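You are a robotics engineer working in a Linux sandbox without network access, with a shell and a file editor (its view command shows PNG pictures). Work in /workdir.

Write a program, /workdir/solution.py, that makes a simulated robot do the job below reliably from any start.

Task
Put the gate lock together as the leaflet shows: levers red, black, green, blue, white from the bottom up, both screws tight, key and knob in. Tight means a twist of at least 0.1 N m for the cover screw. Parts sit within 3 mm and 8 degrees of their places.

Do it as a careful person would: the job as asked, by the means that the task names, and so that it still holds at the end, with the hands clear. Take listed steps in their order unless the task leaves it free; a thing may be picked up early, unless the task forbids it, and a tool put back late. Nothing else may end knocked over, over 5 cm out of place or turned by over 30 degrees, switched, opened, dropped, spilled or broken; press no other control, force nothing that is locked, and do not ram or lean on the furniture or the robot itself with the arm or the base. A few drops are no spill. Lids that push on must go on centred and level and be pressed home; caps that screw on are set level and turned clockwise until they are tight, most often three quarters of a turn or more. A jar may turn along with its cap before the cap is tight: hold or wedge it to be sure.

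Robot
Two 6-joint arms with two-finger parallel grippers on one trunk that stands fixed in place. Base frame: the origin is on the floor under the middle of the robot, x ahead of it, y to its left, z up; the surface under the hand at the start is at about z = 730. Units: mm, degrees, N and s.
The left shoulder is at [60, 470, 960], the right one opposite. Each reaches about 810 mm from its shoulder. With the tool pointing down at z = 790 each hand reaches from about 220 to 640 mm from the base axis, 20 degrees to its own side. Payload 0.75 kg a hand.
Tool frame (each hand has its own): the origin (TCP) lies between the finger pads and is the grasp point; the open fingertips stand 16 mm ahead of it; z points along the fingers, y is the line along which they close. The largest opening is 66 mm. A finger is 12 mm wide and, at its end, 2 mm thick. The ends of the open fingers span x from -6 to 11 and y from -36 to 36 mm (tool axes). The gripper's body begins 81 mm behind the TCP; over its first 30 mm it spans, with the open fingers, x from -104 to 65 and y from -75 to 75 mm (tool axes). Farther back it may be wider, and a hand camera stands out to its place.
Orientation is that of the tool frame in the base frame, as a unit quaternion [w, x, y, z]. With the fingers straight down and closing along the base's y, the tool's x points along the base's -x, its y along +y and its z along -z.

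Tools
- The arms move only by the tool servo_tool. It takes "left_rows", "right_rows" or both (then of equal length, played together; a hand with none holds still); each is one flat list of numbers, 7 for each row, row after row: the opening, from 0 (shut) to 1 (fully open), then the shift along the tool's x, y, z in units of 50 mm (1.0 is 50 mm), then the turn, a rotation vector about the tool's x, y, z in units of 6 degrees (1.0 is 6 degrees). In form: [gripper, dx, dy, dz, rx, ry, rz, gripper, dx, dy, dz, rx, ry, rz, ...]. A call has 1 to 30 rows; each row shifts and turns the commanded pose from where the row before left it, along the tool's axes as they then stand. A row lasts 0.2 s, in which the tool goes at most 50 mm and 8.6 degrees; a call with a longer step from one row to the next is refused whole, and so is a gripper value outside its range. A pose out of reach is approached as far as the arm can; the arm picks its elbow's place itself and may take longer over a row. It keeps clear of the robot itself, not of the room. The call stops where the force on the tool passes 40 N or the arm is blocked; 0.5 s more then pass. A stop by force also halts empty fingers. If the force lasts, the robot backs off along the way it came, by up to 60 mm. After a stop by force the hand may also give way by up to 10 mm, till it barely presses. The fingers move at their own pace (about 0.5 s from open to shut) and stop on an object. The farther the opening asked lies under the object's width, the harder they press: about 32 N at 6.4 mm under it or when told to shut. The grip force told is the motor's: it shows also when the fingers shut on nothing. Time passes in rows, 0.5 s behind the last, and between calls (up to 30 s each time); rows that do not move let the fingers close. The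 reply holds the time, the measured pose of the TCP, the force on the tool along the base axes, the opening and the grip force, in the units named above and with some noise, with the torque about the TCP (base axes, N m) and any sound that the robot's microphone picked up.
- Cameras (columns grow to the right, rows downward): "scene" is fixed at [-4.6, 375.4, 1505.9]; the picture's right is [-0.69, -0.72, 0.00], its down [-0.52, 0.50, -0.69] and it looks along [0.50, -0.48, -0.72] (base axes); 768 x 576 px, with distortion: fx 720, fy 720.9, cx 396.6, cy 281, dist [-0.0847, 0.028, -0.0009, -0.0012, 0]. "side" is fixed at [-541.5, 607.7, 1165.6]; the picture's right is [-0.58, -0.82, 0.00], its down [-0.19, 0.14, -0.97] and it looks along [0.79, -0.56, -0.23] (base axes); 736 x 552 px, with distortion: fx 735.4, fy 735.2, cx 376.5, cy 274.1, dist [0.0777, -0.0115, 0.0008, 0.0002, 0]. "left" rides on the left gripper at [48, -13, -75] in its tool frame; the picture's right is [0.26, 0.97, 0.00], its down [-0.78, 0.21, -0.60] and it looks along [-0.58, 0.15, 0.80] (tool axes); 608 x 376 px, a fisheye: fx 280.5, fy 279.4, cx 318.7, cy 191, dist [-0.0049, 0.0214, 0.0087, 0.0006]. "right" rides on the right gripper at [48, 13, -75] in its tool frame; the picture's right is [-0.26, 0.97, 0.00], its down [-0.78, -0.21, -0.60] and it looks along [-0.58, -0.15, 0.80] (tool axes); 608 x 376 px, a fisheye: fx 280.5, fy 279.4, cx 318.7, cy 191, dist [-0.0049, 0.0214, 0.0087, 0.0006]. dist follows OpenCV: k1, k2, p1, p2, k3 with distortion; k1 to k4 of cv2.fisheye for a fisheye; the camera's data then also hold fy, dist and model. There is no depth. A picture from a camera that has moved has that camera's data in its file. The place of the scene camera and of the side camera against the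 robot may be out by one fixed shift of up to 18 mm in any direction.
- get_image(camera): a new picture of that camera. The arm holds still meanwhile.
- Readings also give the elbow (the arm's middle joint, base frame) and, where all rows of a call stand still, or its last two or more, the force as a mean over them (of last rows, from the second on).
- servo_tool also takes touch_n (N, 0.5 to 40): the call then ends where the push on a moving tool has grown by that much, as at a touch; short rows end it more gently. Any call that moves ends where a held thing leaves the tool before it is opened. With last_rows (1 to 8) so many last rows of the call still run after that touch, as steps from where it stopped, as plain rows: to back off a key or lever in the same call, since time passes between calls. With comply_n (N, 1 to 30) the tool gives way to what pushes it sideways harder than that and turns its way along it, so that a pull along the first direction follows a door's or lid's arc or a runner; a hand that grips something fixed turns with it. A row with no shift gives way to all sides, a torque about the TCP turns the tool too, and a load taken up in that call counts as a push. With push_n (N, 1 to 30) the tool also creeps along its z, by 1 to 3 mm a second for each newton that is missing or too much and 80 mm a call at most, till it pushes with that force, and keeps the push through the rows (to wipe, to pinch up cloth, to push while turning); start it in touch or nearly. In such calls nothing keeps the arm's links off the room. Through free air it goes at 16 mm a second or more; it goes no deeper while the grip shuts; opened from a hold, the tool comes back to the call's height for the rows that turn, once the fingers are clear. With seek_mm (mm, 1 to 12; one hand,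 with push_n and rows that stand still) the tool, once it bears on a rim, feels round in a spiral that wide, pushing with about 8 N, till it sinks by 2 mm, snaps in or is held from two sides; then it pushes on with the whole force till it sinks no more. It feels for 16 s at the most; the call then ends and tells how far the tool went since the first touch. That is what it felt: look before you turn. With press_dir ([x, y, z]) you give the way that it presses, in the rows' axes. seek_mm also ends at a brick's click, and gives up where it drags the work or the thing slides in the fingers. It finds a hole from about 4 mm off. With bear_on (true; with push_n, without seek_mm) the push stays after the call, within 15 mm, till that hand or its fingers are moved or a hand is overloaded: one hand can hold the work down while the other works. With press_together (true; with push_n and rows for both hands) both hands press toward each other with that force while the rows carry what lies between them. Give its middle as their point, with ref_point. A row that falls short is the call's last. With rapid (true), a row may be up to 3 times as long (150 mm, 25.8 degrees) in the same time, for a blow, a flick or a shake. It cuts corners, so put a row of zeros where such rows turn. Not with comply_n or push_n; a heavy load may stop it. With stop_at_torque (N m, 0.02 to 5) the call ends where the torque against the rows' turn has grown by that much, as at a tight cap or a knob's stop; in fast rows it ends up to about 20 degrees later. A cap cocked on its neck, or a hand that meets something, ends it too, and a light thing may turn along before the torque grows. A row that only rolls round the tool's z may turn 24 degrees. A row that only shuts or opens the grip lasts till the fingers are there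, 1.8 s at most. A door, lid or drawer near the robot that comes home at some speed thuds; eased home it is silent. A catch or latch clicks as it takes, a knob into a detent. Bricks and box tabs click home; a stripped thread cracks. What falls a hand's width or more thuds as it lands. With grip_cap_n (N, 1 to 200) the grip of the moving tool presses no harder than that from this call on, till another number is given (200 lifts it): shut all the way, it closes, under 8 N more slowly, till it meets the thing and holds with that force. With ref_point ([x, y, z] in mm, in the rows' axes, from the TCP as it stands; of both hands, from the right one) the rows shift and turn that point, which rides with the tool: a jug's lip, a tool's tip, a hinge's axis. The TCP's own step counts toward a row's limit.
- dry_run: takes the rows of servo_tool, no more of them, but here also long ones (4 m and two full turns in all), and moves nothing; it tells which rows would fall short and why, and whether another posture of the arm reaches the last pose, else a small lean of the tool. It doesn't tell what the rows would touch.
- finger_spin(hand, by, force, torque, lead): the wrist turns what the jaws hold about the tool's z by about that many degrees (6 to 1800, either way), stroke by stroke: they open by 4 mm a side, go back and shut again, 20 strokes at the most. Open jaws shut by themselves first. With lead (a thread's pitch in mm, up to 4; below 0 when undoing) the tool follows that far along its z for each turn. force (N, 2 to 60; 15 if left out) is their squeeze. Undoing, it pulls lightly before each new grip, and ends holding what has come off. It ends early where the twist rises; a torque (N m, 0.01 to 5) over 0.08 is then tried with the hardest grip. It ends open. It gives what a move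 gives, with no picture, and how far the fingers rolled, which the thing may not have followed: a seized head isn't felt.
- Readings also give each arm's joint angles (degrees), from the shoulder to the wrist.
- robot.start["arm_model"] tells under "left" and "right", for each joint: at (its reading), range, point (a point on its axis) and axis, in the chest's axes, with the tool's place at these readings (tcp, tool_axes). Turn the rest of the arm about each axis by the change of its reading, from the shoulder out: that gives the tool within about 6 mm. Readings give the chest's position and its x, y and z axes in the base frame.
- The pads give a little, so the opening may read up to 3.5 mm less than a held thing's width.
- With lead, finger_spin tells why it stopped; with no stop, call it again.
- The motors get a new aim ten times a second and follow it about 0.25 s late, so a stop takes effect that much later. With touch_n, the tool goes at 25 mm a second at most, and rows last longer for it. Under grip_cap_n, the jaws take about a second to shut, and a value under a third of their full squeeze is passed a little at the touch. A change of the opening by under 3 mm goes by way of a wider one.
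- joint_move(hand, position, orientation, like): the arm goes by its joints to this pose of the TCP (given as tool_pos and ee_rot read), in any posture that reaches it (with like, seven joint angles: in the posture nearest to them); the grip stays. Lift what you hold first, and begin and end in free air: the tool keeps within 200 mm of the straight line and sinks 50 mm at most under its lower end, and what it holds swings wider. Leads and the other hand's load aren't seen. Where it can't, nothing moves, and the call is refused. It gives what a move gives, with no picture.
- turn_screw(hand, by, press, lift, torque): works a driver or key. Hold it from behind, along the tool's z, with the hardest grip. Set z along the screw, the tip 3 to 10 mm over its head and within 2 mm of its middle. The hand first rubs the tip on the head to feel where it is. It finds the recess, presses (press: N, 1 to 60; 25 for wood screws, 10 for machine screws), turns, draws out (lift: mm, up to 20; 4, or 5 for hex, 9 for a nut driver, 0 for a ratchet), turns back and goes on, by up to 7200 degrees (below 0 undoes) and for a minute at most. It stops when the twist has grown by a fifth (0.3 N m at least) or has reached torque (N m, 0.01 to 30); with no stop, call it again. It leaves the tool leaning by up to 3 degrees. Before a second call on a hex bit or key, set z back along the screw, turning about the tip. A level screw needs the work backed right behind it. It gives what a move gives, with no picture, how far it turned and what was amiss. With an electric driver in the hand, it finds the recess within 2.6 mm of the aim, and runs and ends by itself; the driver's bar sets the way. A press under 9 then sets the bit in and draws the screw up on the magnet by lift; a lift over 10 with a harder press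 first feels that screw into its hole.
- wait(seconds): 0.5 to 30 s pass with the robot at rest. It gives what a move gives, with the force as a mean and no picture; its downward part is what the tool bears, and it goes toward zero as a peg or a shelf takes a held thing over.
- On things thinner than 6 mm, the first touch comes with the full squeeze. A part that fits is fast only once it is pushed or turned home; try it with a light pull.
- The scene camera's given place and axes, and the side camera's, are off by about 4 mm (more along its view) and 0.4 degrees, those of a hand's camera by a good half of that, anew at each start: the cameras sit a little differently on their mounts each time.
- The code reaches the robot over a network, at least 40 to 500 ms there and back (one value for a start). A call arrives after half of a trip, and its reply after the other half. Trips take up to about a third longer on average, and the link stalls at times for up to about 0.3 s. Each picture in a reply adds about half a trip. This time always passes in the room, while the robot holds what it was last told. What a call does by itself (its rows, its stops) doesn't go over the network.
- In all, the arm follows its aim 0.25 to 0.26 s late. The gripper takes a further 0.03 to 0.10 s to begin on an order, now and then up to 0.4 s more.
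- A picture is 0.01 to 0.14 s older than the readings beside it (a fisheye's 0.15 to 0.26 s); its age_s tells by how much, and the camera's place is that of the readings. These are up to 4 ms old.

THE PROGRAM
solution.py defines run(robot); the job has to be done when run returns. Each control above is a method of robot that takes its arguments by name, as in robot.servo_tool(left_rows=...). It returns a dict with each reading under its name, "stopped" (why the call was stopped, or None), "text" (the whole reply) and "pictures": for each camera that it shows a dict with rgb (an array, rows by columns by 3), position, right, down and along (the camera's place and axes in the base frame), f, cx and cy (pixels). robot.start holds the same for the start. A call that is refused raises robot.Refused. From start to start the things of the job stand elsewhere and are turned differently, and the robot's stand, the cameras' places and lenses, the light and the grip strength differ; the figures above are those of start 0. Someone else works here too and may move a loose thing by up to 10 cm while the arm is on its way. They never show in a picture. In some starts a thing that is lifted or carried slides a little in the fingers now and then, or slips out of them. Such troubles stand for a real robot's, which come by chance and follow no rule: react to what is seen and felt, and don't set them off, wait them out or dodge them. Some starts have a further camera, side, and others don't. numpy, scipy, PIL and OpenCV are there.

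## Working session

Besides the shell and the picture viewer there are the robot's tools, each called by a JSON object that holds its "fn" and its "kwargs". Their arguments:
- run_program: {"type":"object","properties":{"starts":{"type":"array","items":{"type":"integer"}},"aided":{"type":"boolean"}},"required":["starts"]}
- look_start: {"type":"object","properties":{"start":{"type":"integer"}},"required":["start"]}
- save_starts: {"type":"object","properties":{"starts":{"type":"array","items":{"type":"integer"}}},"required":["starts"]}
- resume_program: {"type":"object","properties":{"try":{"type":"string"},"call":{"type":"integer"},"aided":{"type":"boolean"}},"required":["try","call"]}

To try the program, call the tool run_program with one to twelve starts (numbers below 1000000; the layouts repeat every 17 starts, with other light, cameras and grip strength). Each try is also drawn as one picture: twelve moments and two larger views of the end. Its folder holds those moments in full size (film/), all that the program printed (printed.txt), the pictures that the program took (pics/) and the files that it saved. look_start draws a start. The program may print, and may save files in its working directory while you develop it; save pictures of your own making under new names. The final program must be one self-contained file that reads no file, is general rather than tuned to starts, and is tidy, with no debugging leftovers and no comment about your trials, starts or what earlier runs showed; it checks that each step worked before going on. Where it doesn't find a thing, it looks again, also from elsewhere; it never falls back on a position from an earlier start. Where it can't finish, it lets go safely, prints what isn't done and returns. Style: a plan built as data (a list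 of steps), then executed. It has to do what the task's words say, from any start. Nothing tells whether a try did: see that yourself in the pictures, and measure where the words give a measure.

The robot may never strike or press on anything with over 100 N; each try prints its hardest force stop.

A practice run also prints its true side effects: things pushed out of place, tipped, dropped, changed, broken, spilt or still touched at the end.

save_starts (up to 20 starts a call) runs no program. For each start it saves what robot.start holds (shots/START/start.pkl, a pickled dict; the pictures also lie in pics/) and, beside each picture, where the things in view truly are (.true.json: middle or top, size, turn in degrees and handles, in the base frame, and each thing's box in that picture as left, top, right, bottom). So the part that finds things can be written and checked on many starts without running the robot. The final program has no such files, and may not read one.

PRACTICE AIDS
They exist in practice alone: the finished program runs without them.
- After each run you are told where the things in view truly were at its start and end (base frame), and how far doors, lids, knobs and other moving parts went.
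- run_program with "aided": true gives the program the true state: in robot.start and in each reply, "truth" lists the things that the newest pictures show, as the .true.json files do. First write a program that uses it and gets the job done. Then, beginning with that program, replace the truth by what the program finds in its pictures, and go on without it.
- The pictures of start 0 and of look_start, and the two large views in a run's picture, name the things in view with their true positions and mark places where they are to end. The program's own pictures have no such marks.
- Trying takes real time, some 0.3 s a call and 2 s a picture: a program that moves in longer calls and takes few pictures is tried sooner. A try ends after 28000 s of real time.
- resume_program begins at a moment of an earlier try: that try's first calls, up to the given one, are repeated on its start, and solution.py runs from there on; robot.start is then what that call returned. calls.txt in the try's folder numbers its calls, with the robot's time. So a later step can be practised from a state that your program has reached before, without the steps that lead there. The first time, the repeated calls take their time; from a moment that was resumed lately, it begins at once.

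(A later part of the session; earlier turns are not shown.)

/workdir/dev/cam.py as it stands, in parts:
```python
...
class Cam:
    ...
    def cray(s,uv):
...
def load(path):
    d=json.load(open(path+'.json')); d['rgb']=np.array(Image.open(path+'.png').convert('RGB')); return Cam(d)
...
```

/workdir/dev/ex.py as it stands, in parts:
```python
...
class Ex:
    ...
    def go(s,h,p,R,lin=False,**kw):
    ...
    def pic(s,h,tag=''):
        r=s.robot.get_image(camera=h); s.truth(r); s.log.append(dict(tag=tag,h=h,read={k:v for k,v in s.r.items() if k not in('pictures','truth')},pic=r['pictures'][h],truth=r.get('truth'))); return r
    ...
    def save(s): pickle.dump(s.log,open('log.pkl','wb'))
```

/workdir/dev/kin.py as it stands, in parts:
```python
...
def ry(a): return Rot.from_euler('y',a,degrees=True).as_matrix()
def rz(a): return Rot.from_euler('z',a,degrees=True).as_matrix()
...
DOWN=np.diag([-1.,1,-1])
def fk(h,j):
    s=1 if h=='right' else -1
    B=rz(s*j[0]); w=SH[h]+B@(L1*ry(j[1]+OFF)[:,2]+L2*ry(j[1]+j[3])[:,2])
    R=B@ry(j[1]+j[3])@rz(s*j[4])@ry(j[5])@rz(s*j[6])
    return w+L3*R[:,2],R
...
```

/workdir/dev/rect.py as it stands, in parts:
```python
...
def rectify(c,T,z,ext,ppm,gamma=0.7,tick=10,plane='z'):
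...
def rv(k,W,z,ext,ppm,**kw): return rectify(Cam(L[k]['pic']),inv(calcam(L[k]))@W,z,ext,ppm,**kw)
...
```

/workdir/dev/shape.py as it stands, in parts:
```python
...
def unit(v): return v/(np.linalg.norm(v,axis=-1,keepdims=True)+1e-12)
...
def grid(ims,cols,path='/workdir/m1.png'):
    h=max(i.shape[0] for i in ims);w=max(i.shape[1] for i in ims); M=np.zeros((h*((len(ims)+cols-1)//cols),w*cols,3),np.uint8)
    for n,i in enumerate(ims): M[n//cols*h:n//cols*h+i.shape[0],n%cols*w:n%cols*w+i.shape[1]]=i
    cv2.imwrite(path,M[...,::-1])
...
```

View /workdir/m1.png

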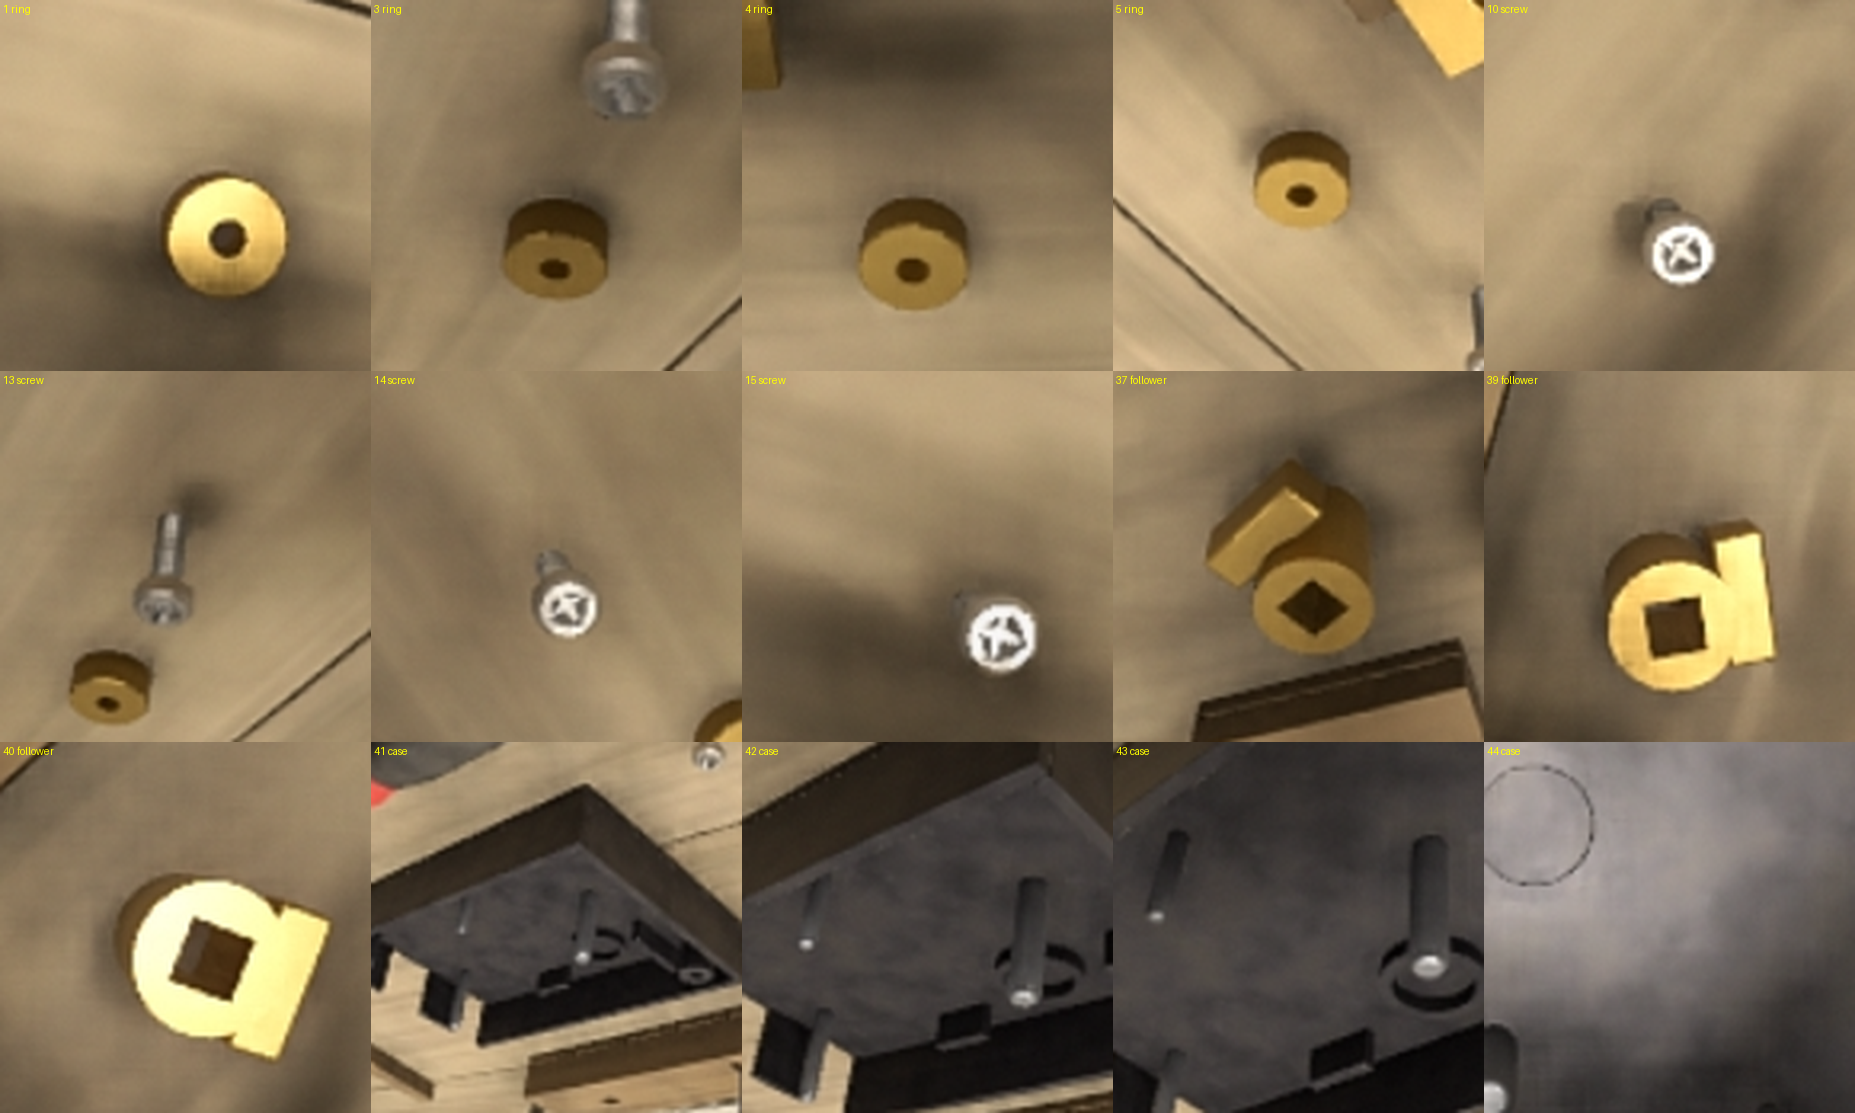

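```bash
cd /workdir/dev; cat > t7.py <<'EOF'
from rect import *
L4=pickle.load(open('../runs/005_start4/log.pkl','rb'))
def rv4(k,W,z,ext,ppm,**kw):
    c=Cam(L4[k]['pic']); return rectify(c,inv(T4(c.R,c.p))@W,z,ext,ppm,**kw)
W=T4(rz(-91),[393,219,744])
a=rv4(23,W,4,(-50,50,-30,130),6,gamma=1.2); b=rv4(25,W,4,(-50,50,-130,30),6,gamma=1.2)
Wk=T4(rz(-90),[575,-180,730])
c=np.concatenate([rv(k,Wk,0,(-30,30,20,100),6,plane='x') for k in (3,10)],0)
Wn=T4(rz(0),[469,-94,730])
d=np.concatenate([rv(10,Wn,0,(-30,30,-2,78),6,plane='y'),rv(9,Wn,0,(-30,30,-2,78),6,plane='y')],0)
cv2.imwrite('/workdir/m1.png',np.concatenate([a,b,c,d],1)[...,::-1])
EOF
python3 t7.py; cd ..; python3 -c "
from PIL import Image
im=Image.open('runs/008_start2/film.png');print(im.size); w,h=im.size; im.crop((0,h-w*3//8,w,h)).save('m2.png')"; ls runs/008_start2/film
```

```text
(1280, 1000)
00_0s.png
01_5s.png
02_11s.png
03_16s.png
04_24s.png
05_30s.png
06_43s.png
07_48s.png
08_55s.png
09_62s.png
10_68s.png
11_71s.png
```

View /workdir/m1.png

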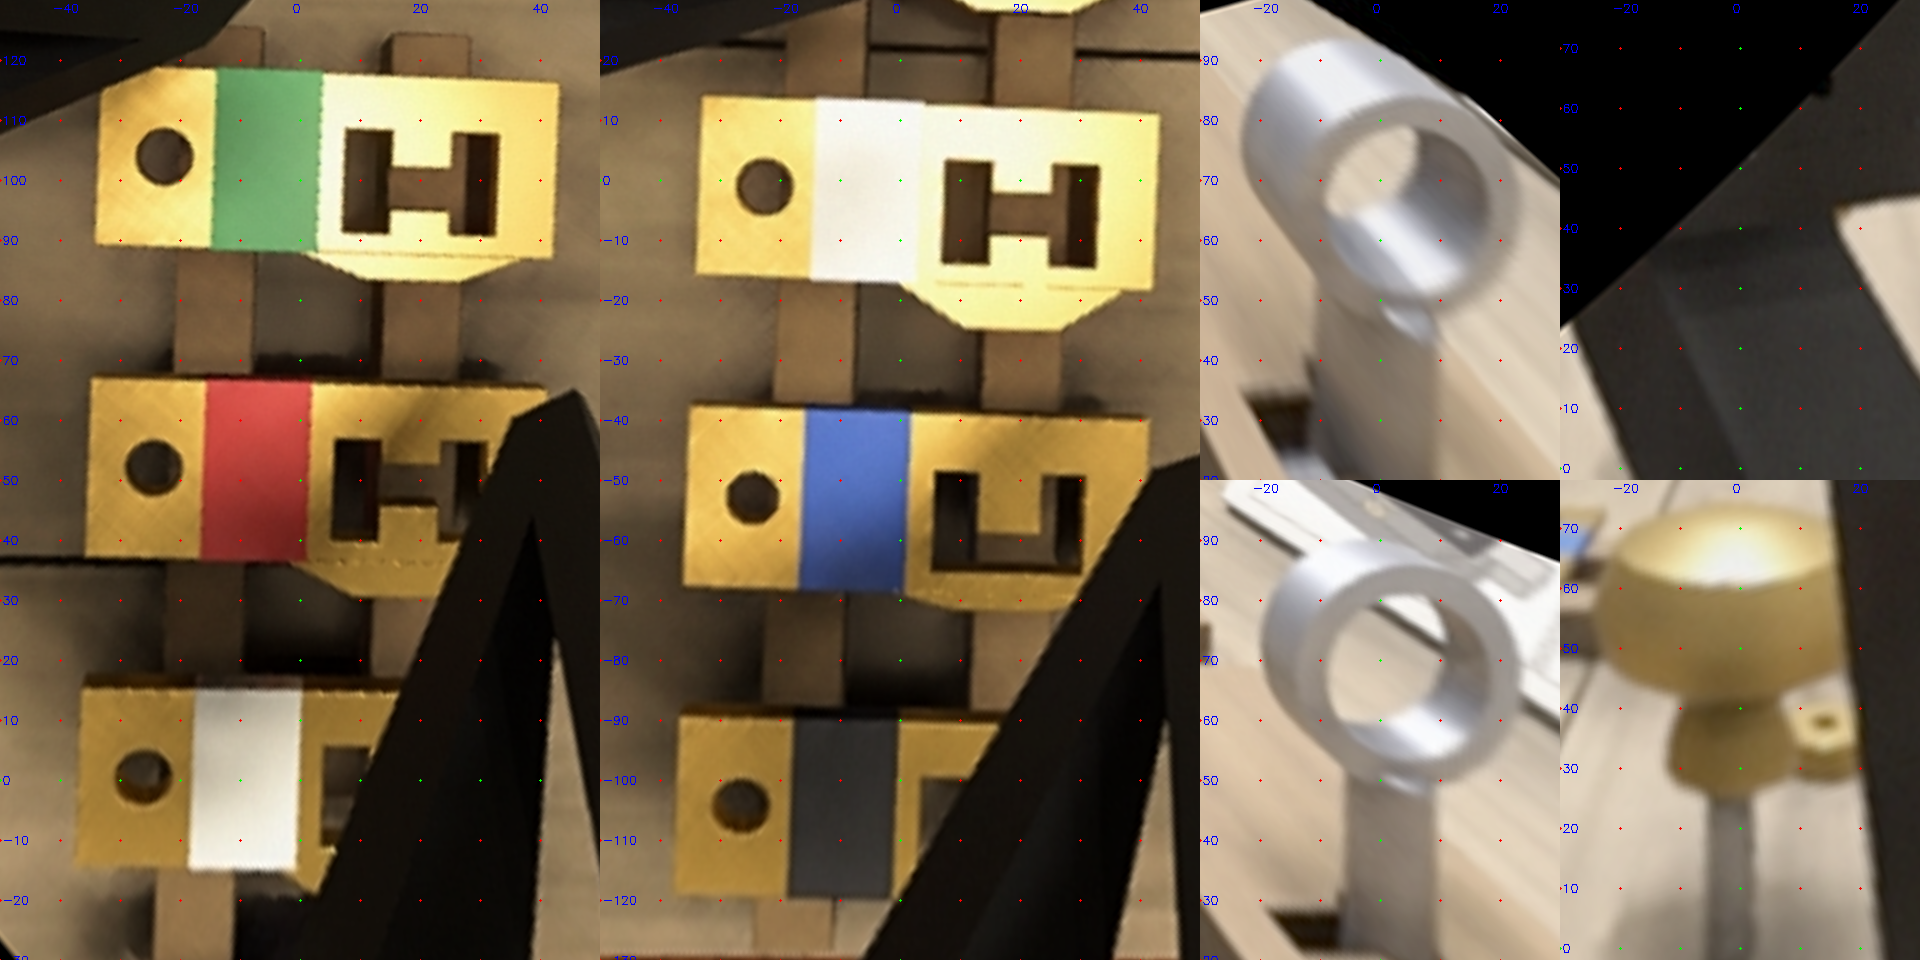

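View /workdir/m2.png

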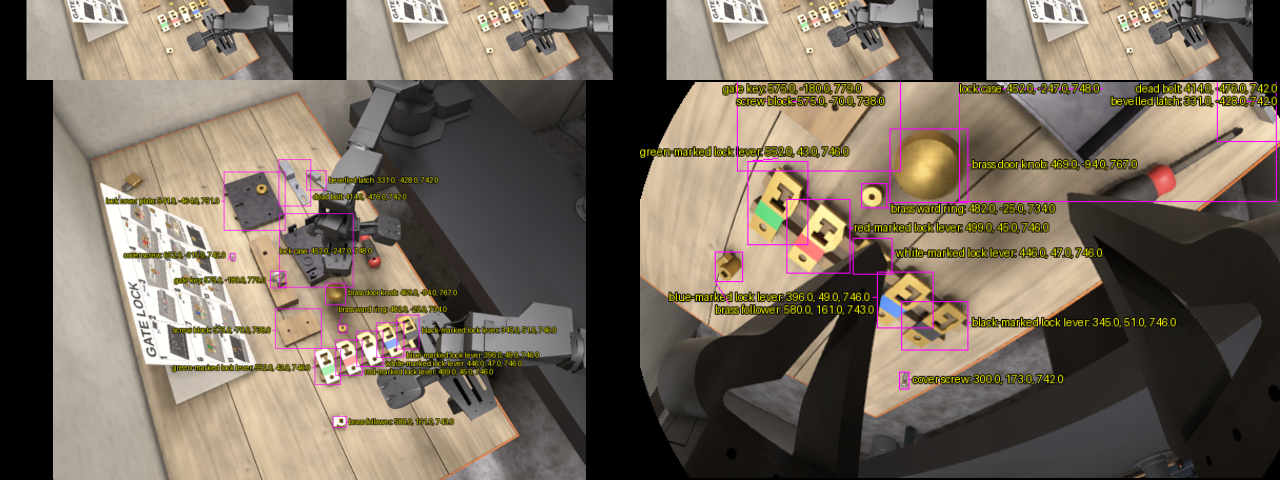

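```bash
cd /workdir/dev; python3 -c "
import json,glob
S={}
for f in glob.glob('../shots/*/pics/*.true.json'):
    for t in json.load(open(f))['things']:
        if t['tilt']==0: S.setdefault(t['name'],set()).add(tuple(t['size']))
        else: S.setdefault(t['name']+' tilt',set()).add((f.split('/')[2],t['tilt']))
for k,v in S.items(): print(k,v)
"
cat > t8.py <<'EOF'
from rect import *
from scipy.optimize import least_squares
def warp(path,uv,out,size):
    c=load(path); d=c.cray(np.array(uv,float)); n=d[:,:2]/d[:,2:]
    H=cv2.getPerspectiveTransform(np.float32(out),np.float32(n))
    X,Y=np.meshgrid(np.arange(size[0]),np.arange(size[1])); P=np.stack([X,Y,np.ones_like(X)],-1)@H.T
    u=c.px(P*np.sign(P[...,2:].mean())).astype(np.float32); return cv2.remap(c.rgb,u[...,0],u[...,1],cv2.INTER_CUBIC)
def virt(path,uv,f,size,roll=0):
    c=load(path); z=c.cray(np.array(uv,float)); x=unit(np.cross([0,1,0],z)); R=np.c_[x,np.cross(z,x),z]@rz(roll)
    X,Y=np.meshgrid(np.arange(size[0])-size[0]/2,np.arange(size[1])-size[1]/2); P=np.stack([X,Y,np.full_like(X,f)],-1)@R.T
    u=c.px(P).astype(np.float32); return cv2.remap(c.rgb,u[...,0],u[...,1],cv2.INTER_CUBIC)
a='../runs/003_start0/pics/';b='../runs/002_start0/pics/'
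S=(620,480)
grid([virt(a+'008_right',(425,70),750,S),virt(a+'020_right',(385,90),800,S),virt(a+'028_left',(295,70),800,S),virt(b+'021_right',(330,190),1100,S,180),virt(b+'021_right',(303,75),1100,S,180),virt(a+'020_right',(385,255),950,S)],3)
EOF
python3 t8.py
```

```text
lock case {(170.0, 120.0, 37.0)}
dead bolt {(156.0, 26.0, 25.0)}
brass ward ring {(19.0, 19.0, 9.0)}
red-marked lock lever {(77.0, 36.0, 4.0)}
black-marked lock lever {(77.0, 32.0, 4.0)}
green-marked lock lever {(77.0, 34.0, 4.0)}
blue-marked lock lever {(77.0, 33.0, 4.0)}
white-marked lock lever {(77.0, 38.0, 4.0)}
bevelled latch {(144.0, 32.0, 24.0)}
brass follower {(27.0, 22.0, 25.0)}
lock cover plate tilt {('16', 9), ('13', 7), ('4', 6), ('6', 7), ('15', 7), ('3', 8)}
gate key {(10.0, 36.0, 86.0)}
brass door knob {(46.0, 46.0, 75.0)}
cover screw {(11.0, 11.0, 24.0)}
lever rest {(50.0, 260.0, 14.0)}
lock cover plate {(170.0, 120.0, 15.0)}
cross screwdriver {(204.0, 34.0, 31.0)}
brass door knob tilt {('14', 6)}
```

View /workdir/m1.png

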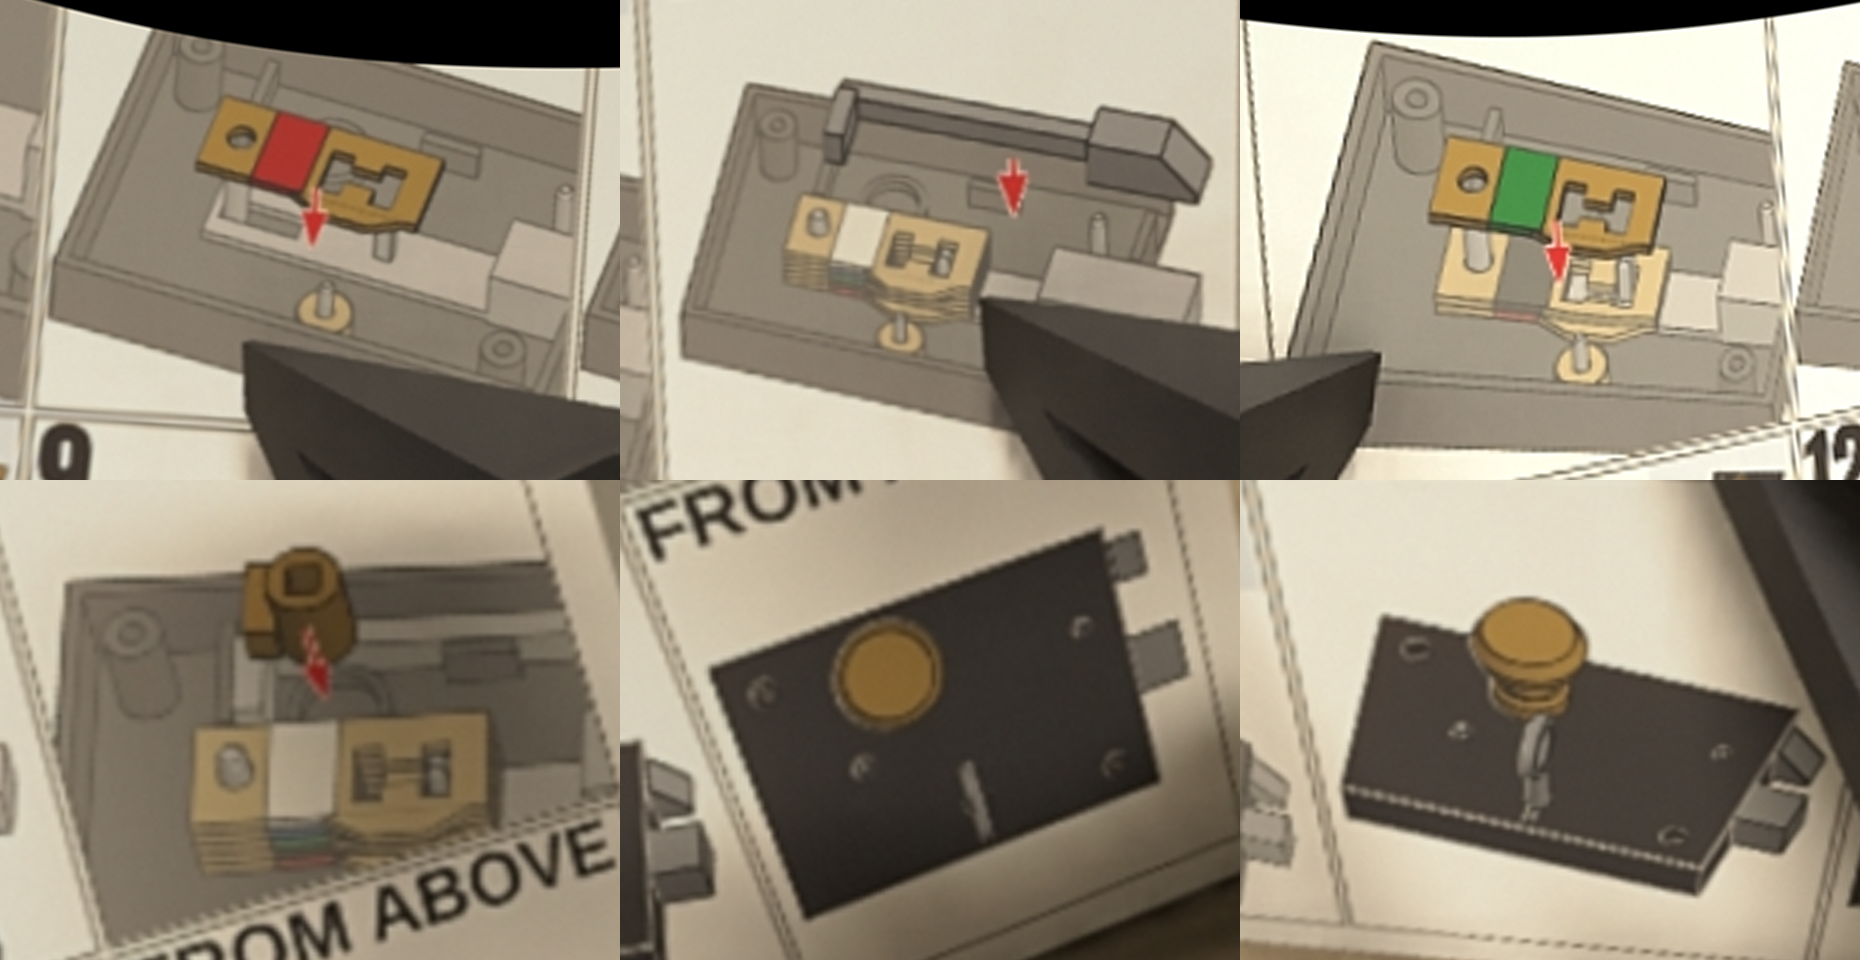

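```bash
cd /workdir; cat > solution.py <<'EOF'
import sys,time; sys.path.insert(0,'/workdir/dev')
from ex import *
def run(robot):
    e=Ex(robot)
    e.go('left',[480,380,860],rz(-10)@ry(20)@DOWN); e.go('right',[480,-640,860],rz(-20)@ry(20)@DOWN)
    for g in (1,.8,.6,.4,.2,0):
        e.g={'left':g,'right':g}
        e.r=robot.servo_tool(left_rows=[g,0,0,0,0,0,0]*3,right_rows=[g,0,0,0,0,0,0]*3); print(g,e.r['left_width'],e.r['right_width'],e.r['left_finger_force'],e.r['time'])
        e.pic('left','finger'); e.pic('right','finger')
    e.g={'left':1,'right':.45}
    e.go('right',[400,-300,950],DOWN); e.go('right',[370,-30,900],DOWN)
    e.go('left',[370,250,950],rz(-90)@ry(-20)@DOWN)
    e.go('left',[370,110,915],rz(-90)@ry(-40)@DOWN); e.pic('left','other')
    for yaw in (45,90,135,180):
        e.go('right',[370,-30,900],rz(yaw)@DOWN); e.pic('left','other')
    e.save()
EOF
cd dev; python3 - <<'EOF'
import pickle,numpy as np
from kin import *
L=pickle.load(open('../runs/007_start2/log.pkl','rb'));I=[0,1,3,4,5,6]
for h in('left','right'):
    A=[];B=[]
    for l in L:
        q=l[h]['q']; p,R=fk(h,q); J=[]
        for i in I:
            d=np.zeros(7);d[i]=.01;p1,R1=fk(h,q+d); J.append(np.r_[(p1-p)/1000,Rot.from_matrix(R1@R.T).as_rotvec()]/np.radians(.01))
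        A.append((l[h]['cmd']-q)[I]);B.append(np.array(J)@np.r_[l[h]['f'],l[h]['tq']])
    A=np.array(A);B=np.array(B)
    for i in range(6): k=np.polyfit(A[:,i],B[:,i],1); print(h,i,k.round(3),np.corrcoef(A[:,i],B[:,i])[0,1].round(2),B[:,i].std().round(2))
EOF
```

```text
left 0 [ 0.311 -0.015] 0.14 0.26
left 1 [0.062 0.186] 0.14 0.31
left 2 [-1.856 -0.783] -0.84 0.9
left 3 [-0.107 -0.008] -0.26 0.11
left 4 [ 1.583 -0.124] 0.67 0.57
left 5 [-0.003 -0.004] -0.03 0.02
right 0 [0.032 0.003] 0.02 0.25
right 1 [-0.379 -0.31 ] -0.68 0.44
right 2 [-0.072  0.027] -0.04 0.52
right 3 [-0.015 -0.002] -0.03 0.09
right 4 [-0.311 -0.016] -0.23 0.39
right 5 [-0.029 -0.003] -0.28 0.02
```

{"fn": "run_program", "kwargs": {"starts": [2], "aided": true}}

```text
start 2: the program ran to its end; ended at 43 s after 33 calls; force stops 0; side effects: none; picture: runs/009_start2/film.png
truly, at the start (base frame, mm): lock case middle [452.0, -247.0, 748.0], turned -85.0 degrees; dead bolt middle [414.0, -476.0, 742.0], turned -87.0 degrees; brass ward ring middle [482.0, -25.0, 734.0], turned 95.0 degrees; red-marked lock lever middle [499.0, 45.0, 746.0], turned -92.0 degrees; black-marked lock lever middle [345.0, 51.0, 746.0], turned -92.0 degrees; green-marked lock lever middle [552.0, 43.0, 746.0], turned -92.0 degrees; blue-marked lock lever middle [396.0, 49.0, 746.0], turned -92.0 degrees; white-marked lock lever middle [446.0, 47.0, 746.0], turned -92.0 degrees; bevelled latch middle [331.0, -428.0, 742.0], turned -70.0 degrees; brass follower middle [580.0, 161.0, 743.0], turned 154.0 degrees; lock cover plate middle [541.0, -464.0, 751.0], turned 89.0 degrees; gate key middle [575.0, -180.0, 779.0], turned -90.0 degrees; brass door knob middle [469.0, -94.0,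 767.0], turned 91.0 degrees; cover screw middle [300.0, 173.0, 742.0], turned -153.0 degrees; cover screw middle [652.0, -315.0, 742.0], turned -19.0 degrees; cross screwdriver middle [319.0, -235.0, 745.0], turned -99.0 degrees
truly, at the end (base frame, mm): lock case middle [452.0, -247.0, 748.0], turned -85.0 degrees; dead bolt middle [414.0, -476.0, 742.0], turned -87.0 degrees; brass ward ring middle [482.0, -25.0, 734.0], turned 95.0 degrees; red-marked lock lever middle [499.0, 45.0, 746.0], turned -92.0 degrees; black-marked lock lever middle [345.0, 51.0, 746.0], turned -92.0 degrees; green-marked lock lever middle [552.0, 43.0, 746.0], turned -92.0 degrees; blue-marked lock lever middle [396.0, 49.0, 746.0], turned -92.0 degrees; white-marked lock lever middle [446.0, 47.0, 746.0], turned -92.0 degrees; bevelled latch middle [331.0, -428.0, 742.0], turned -70.0 degrees; brass follower middle [580.0, 161.0, 743.0], turned 154.0 degrees; lock cover plate middle [541.0, -464.0, 751.0], turned 89.0 degrees; gate key middle [575.0, -180.0, 779.0], turned -90.0 degrees; brass door knob middle [469.0, -94.0, 767.0], turned 91.0 degrees; cover screw middle [300.0, 173.0, 742.0], turned -153.0 degrees; cover screw middle [652.0, -315.0, 742.0], turned -19.0 degrees; lever rest middle [447.0, 48.0, 737.0], turned -92.0 degrees
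1 65.9 66.0 0.0 7.4
0.8 52.9 53.0 0.1 9.9
0.6 39.9 40.2 0.1 12.6
0.4 25.9 26.1 0.1 15.4
0.2 12.9 13.1 0.0 18.1
0 0.0 0.0 25.3 20.8
```

```bash
cd /workdir; python3 - <<'EOF'
import pickle,numpy as np,sys,cv2
sys.path.insert(0,'dev')
from shape import grid
L=pickle.load(open('runs/009_start2/log.pkl','rb'))
g=lambda i,s=1:cv2.resize((255*(L[i]['pic']['rgb']/255.)**.55).astype(np.uint8),None,fx=s,fy=s,interpolation=cv2.INTER_CUBIC)
grid([g(i) for i in (0,4,10,1,5,11,12,14,16)],3)
EOF
```

```text
(no output)
```

View /workdir/m1.png

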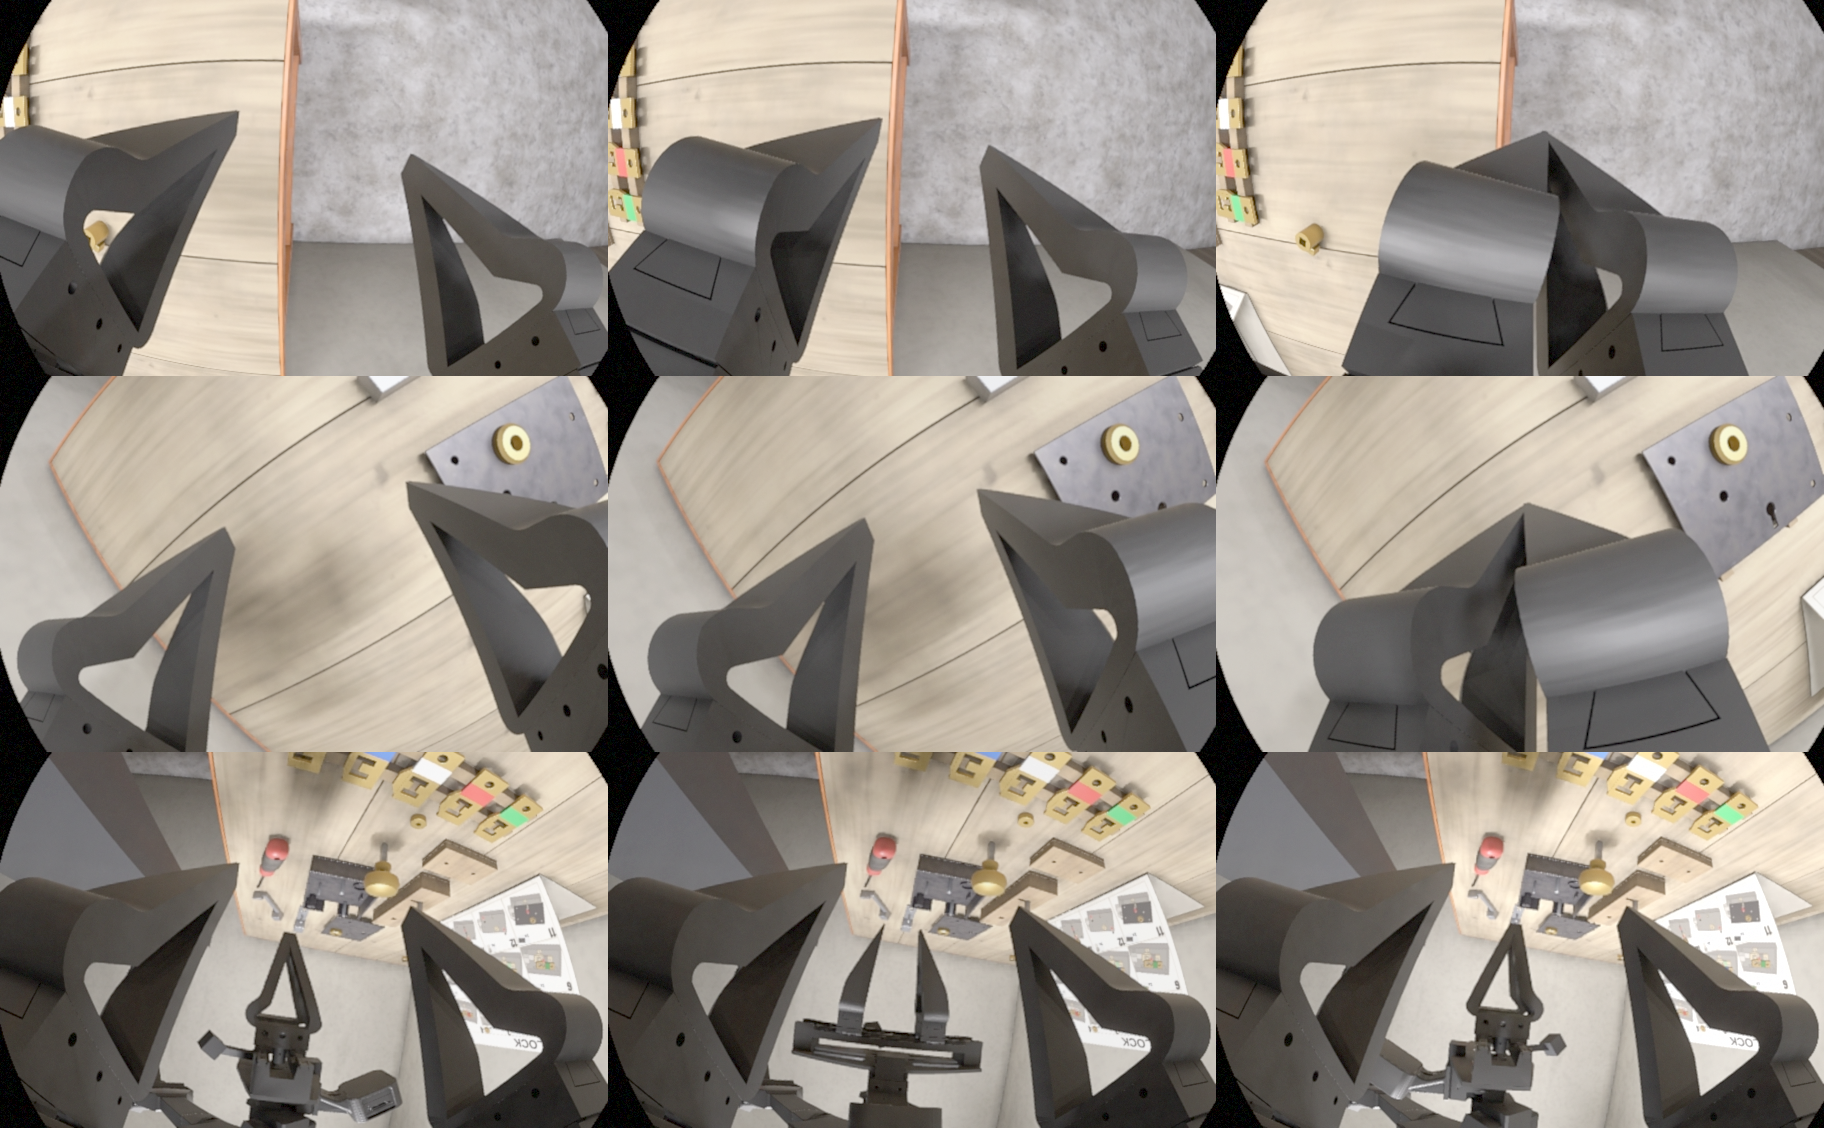

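```bash
cd /workdir; ls; ls dev runs; wc -l dev/*.py
```

```text
dev
m1.png
m2.png
pics
runs
shots
solution.py
start0
dev:
__pycache__
bundle.py
cam.py
caseD.pkl
caseT.pkl
ex.py
kin.py
models0.py
mont.py
openmask.pkl
rect.py
shape.py
showidx.py
showlog.py
t1.py
t2.py
t3.py
t4.py
t5.py
t6.py
t7.py
t8.py

runs:
002_start0
003_start0
004_start2
005_start2
005_start4
006_start2
007_start2
008_start2
009_start2
   35 dev/bundle.py
   43 dev/cam.py
   48 dev/ex.py
   40 dev/kin.py
    8 dev/models0.py
   18 dev/mont.py
   28 dev/rect.py
  143 dev/shape.py
   15 dev/showidx.py
   13 dev/showlog.py
   24 dev/t1.py
   11 dev/t2.py
   17 dev/t3.py
   11 dev/t4.py
   32 dev/t5.py
   25 dev/t6.py
   11 dev/t7.py
   14 dev/t8.py
  536 total
```

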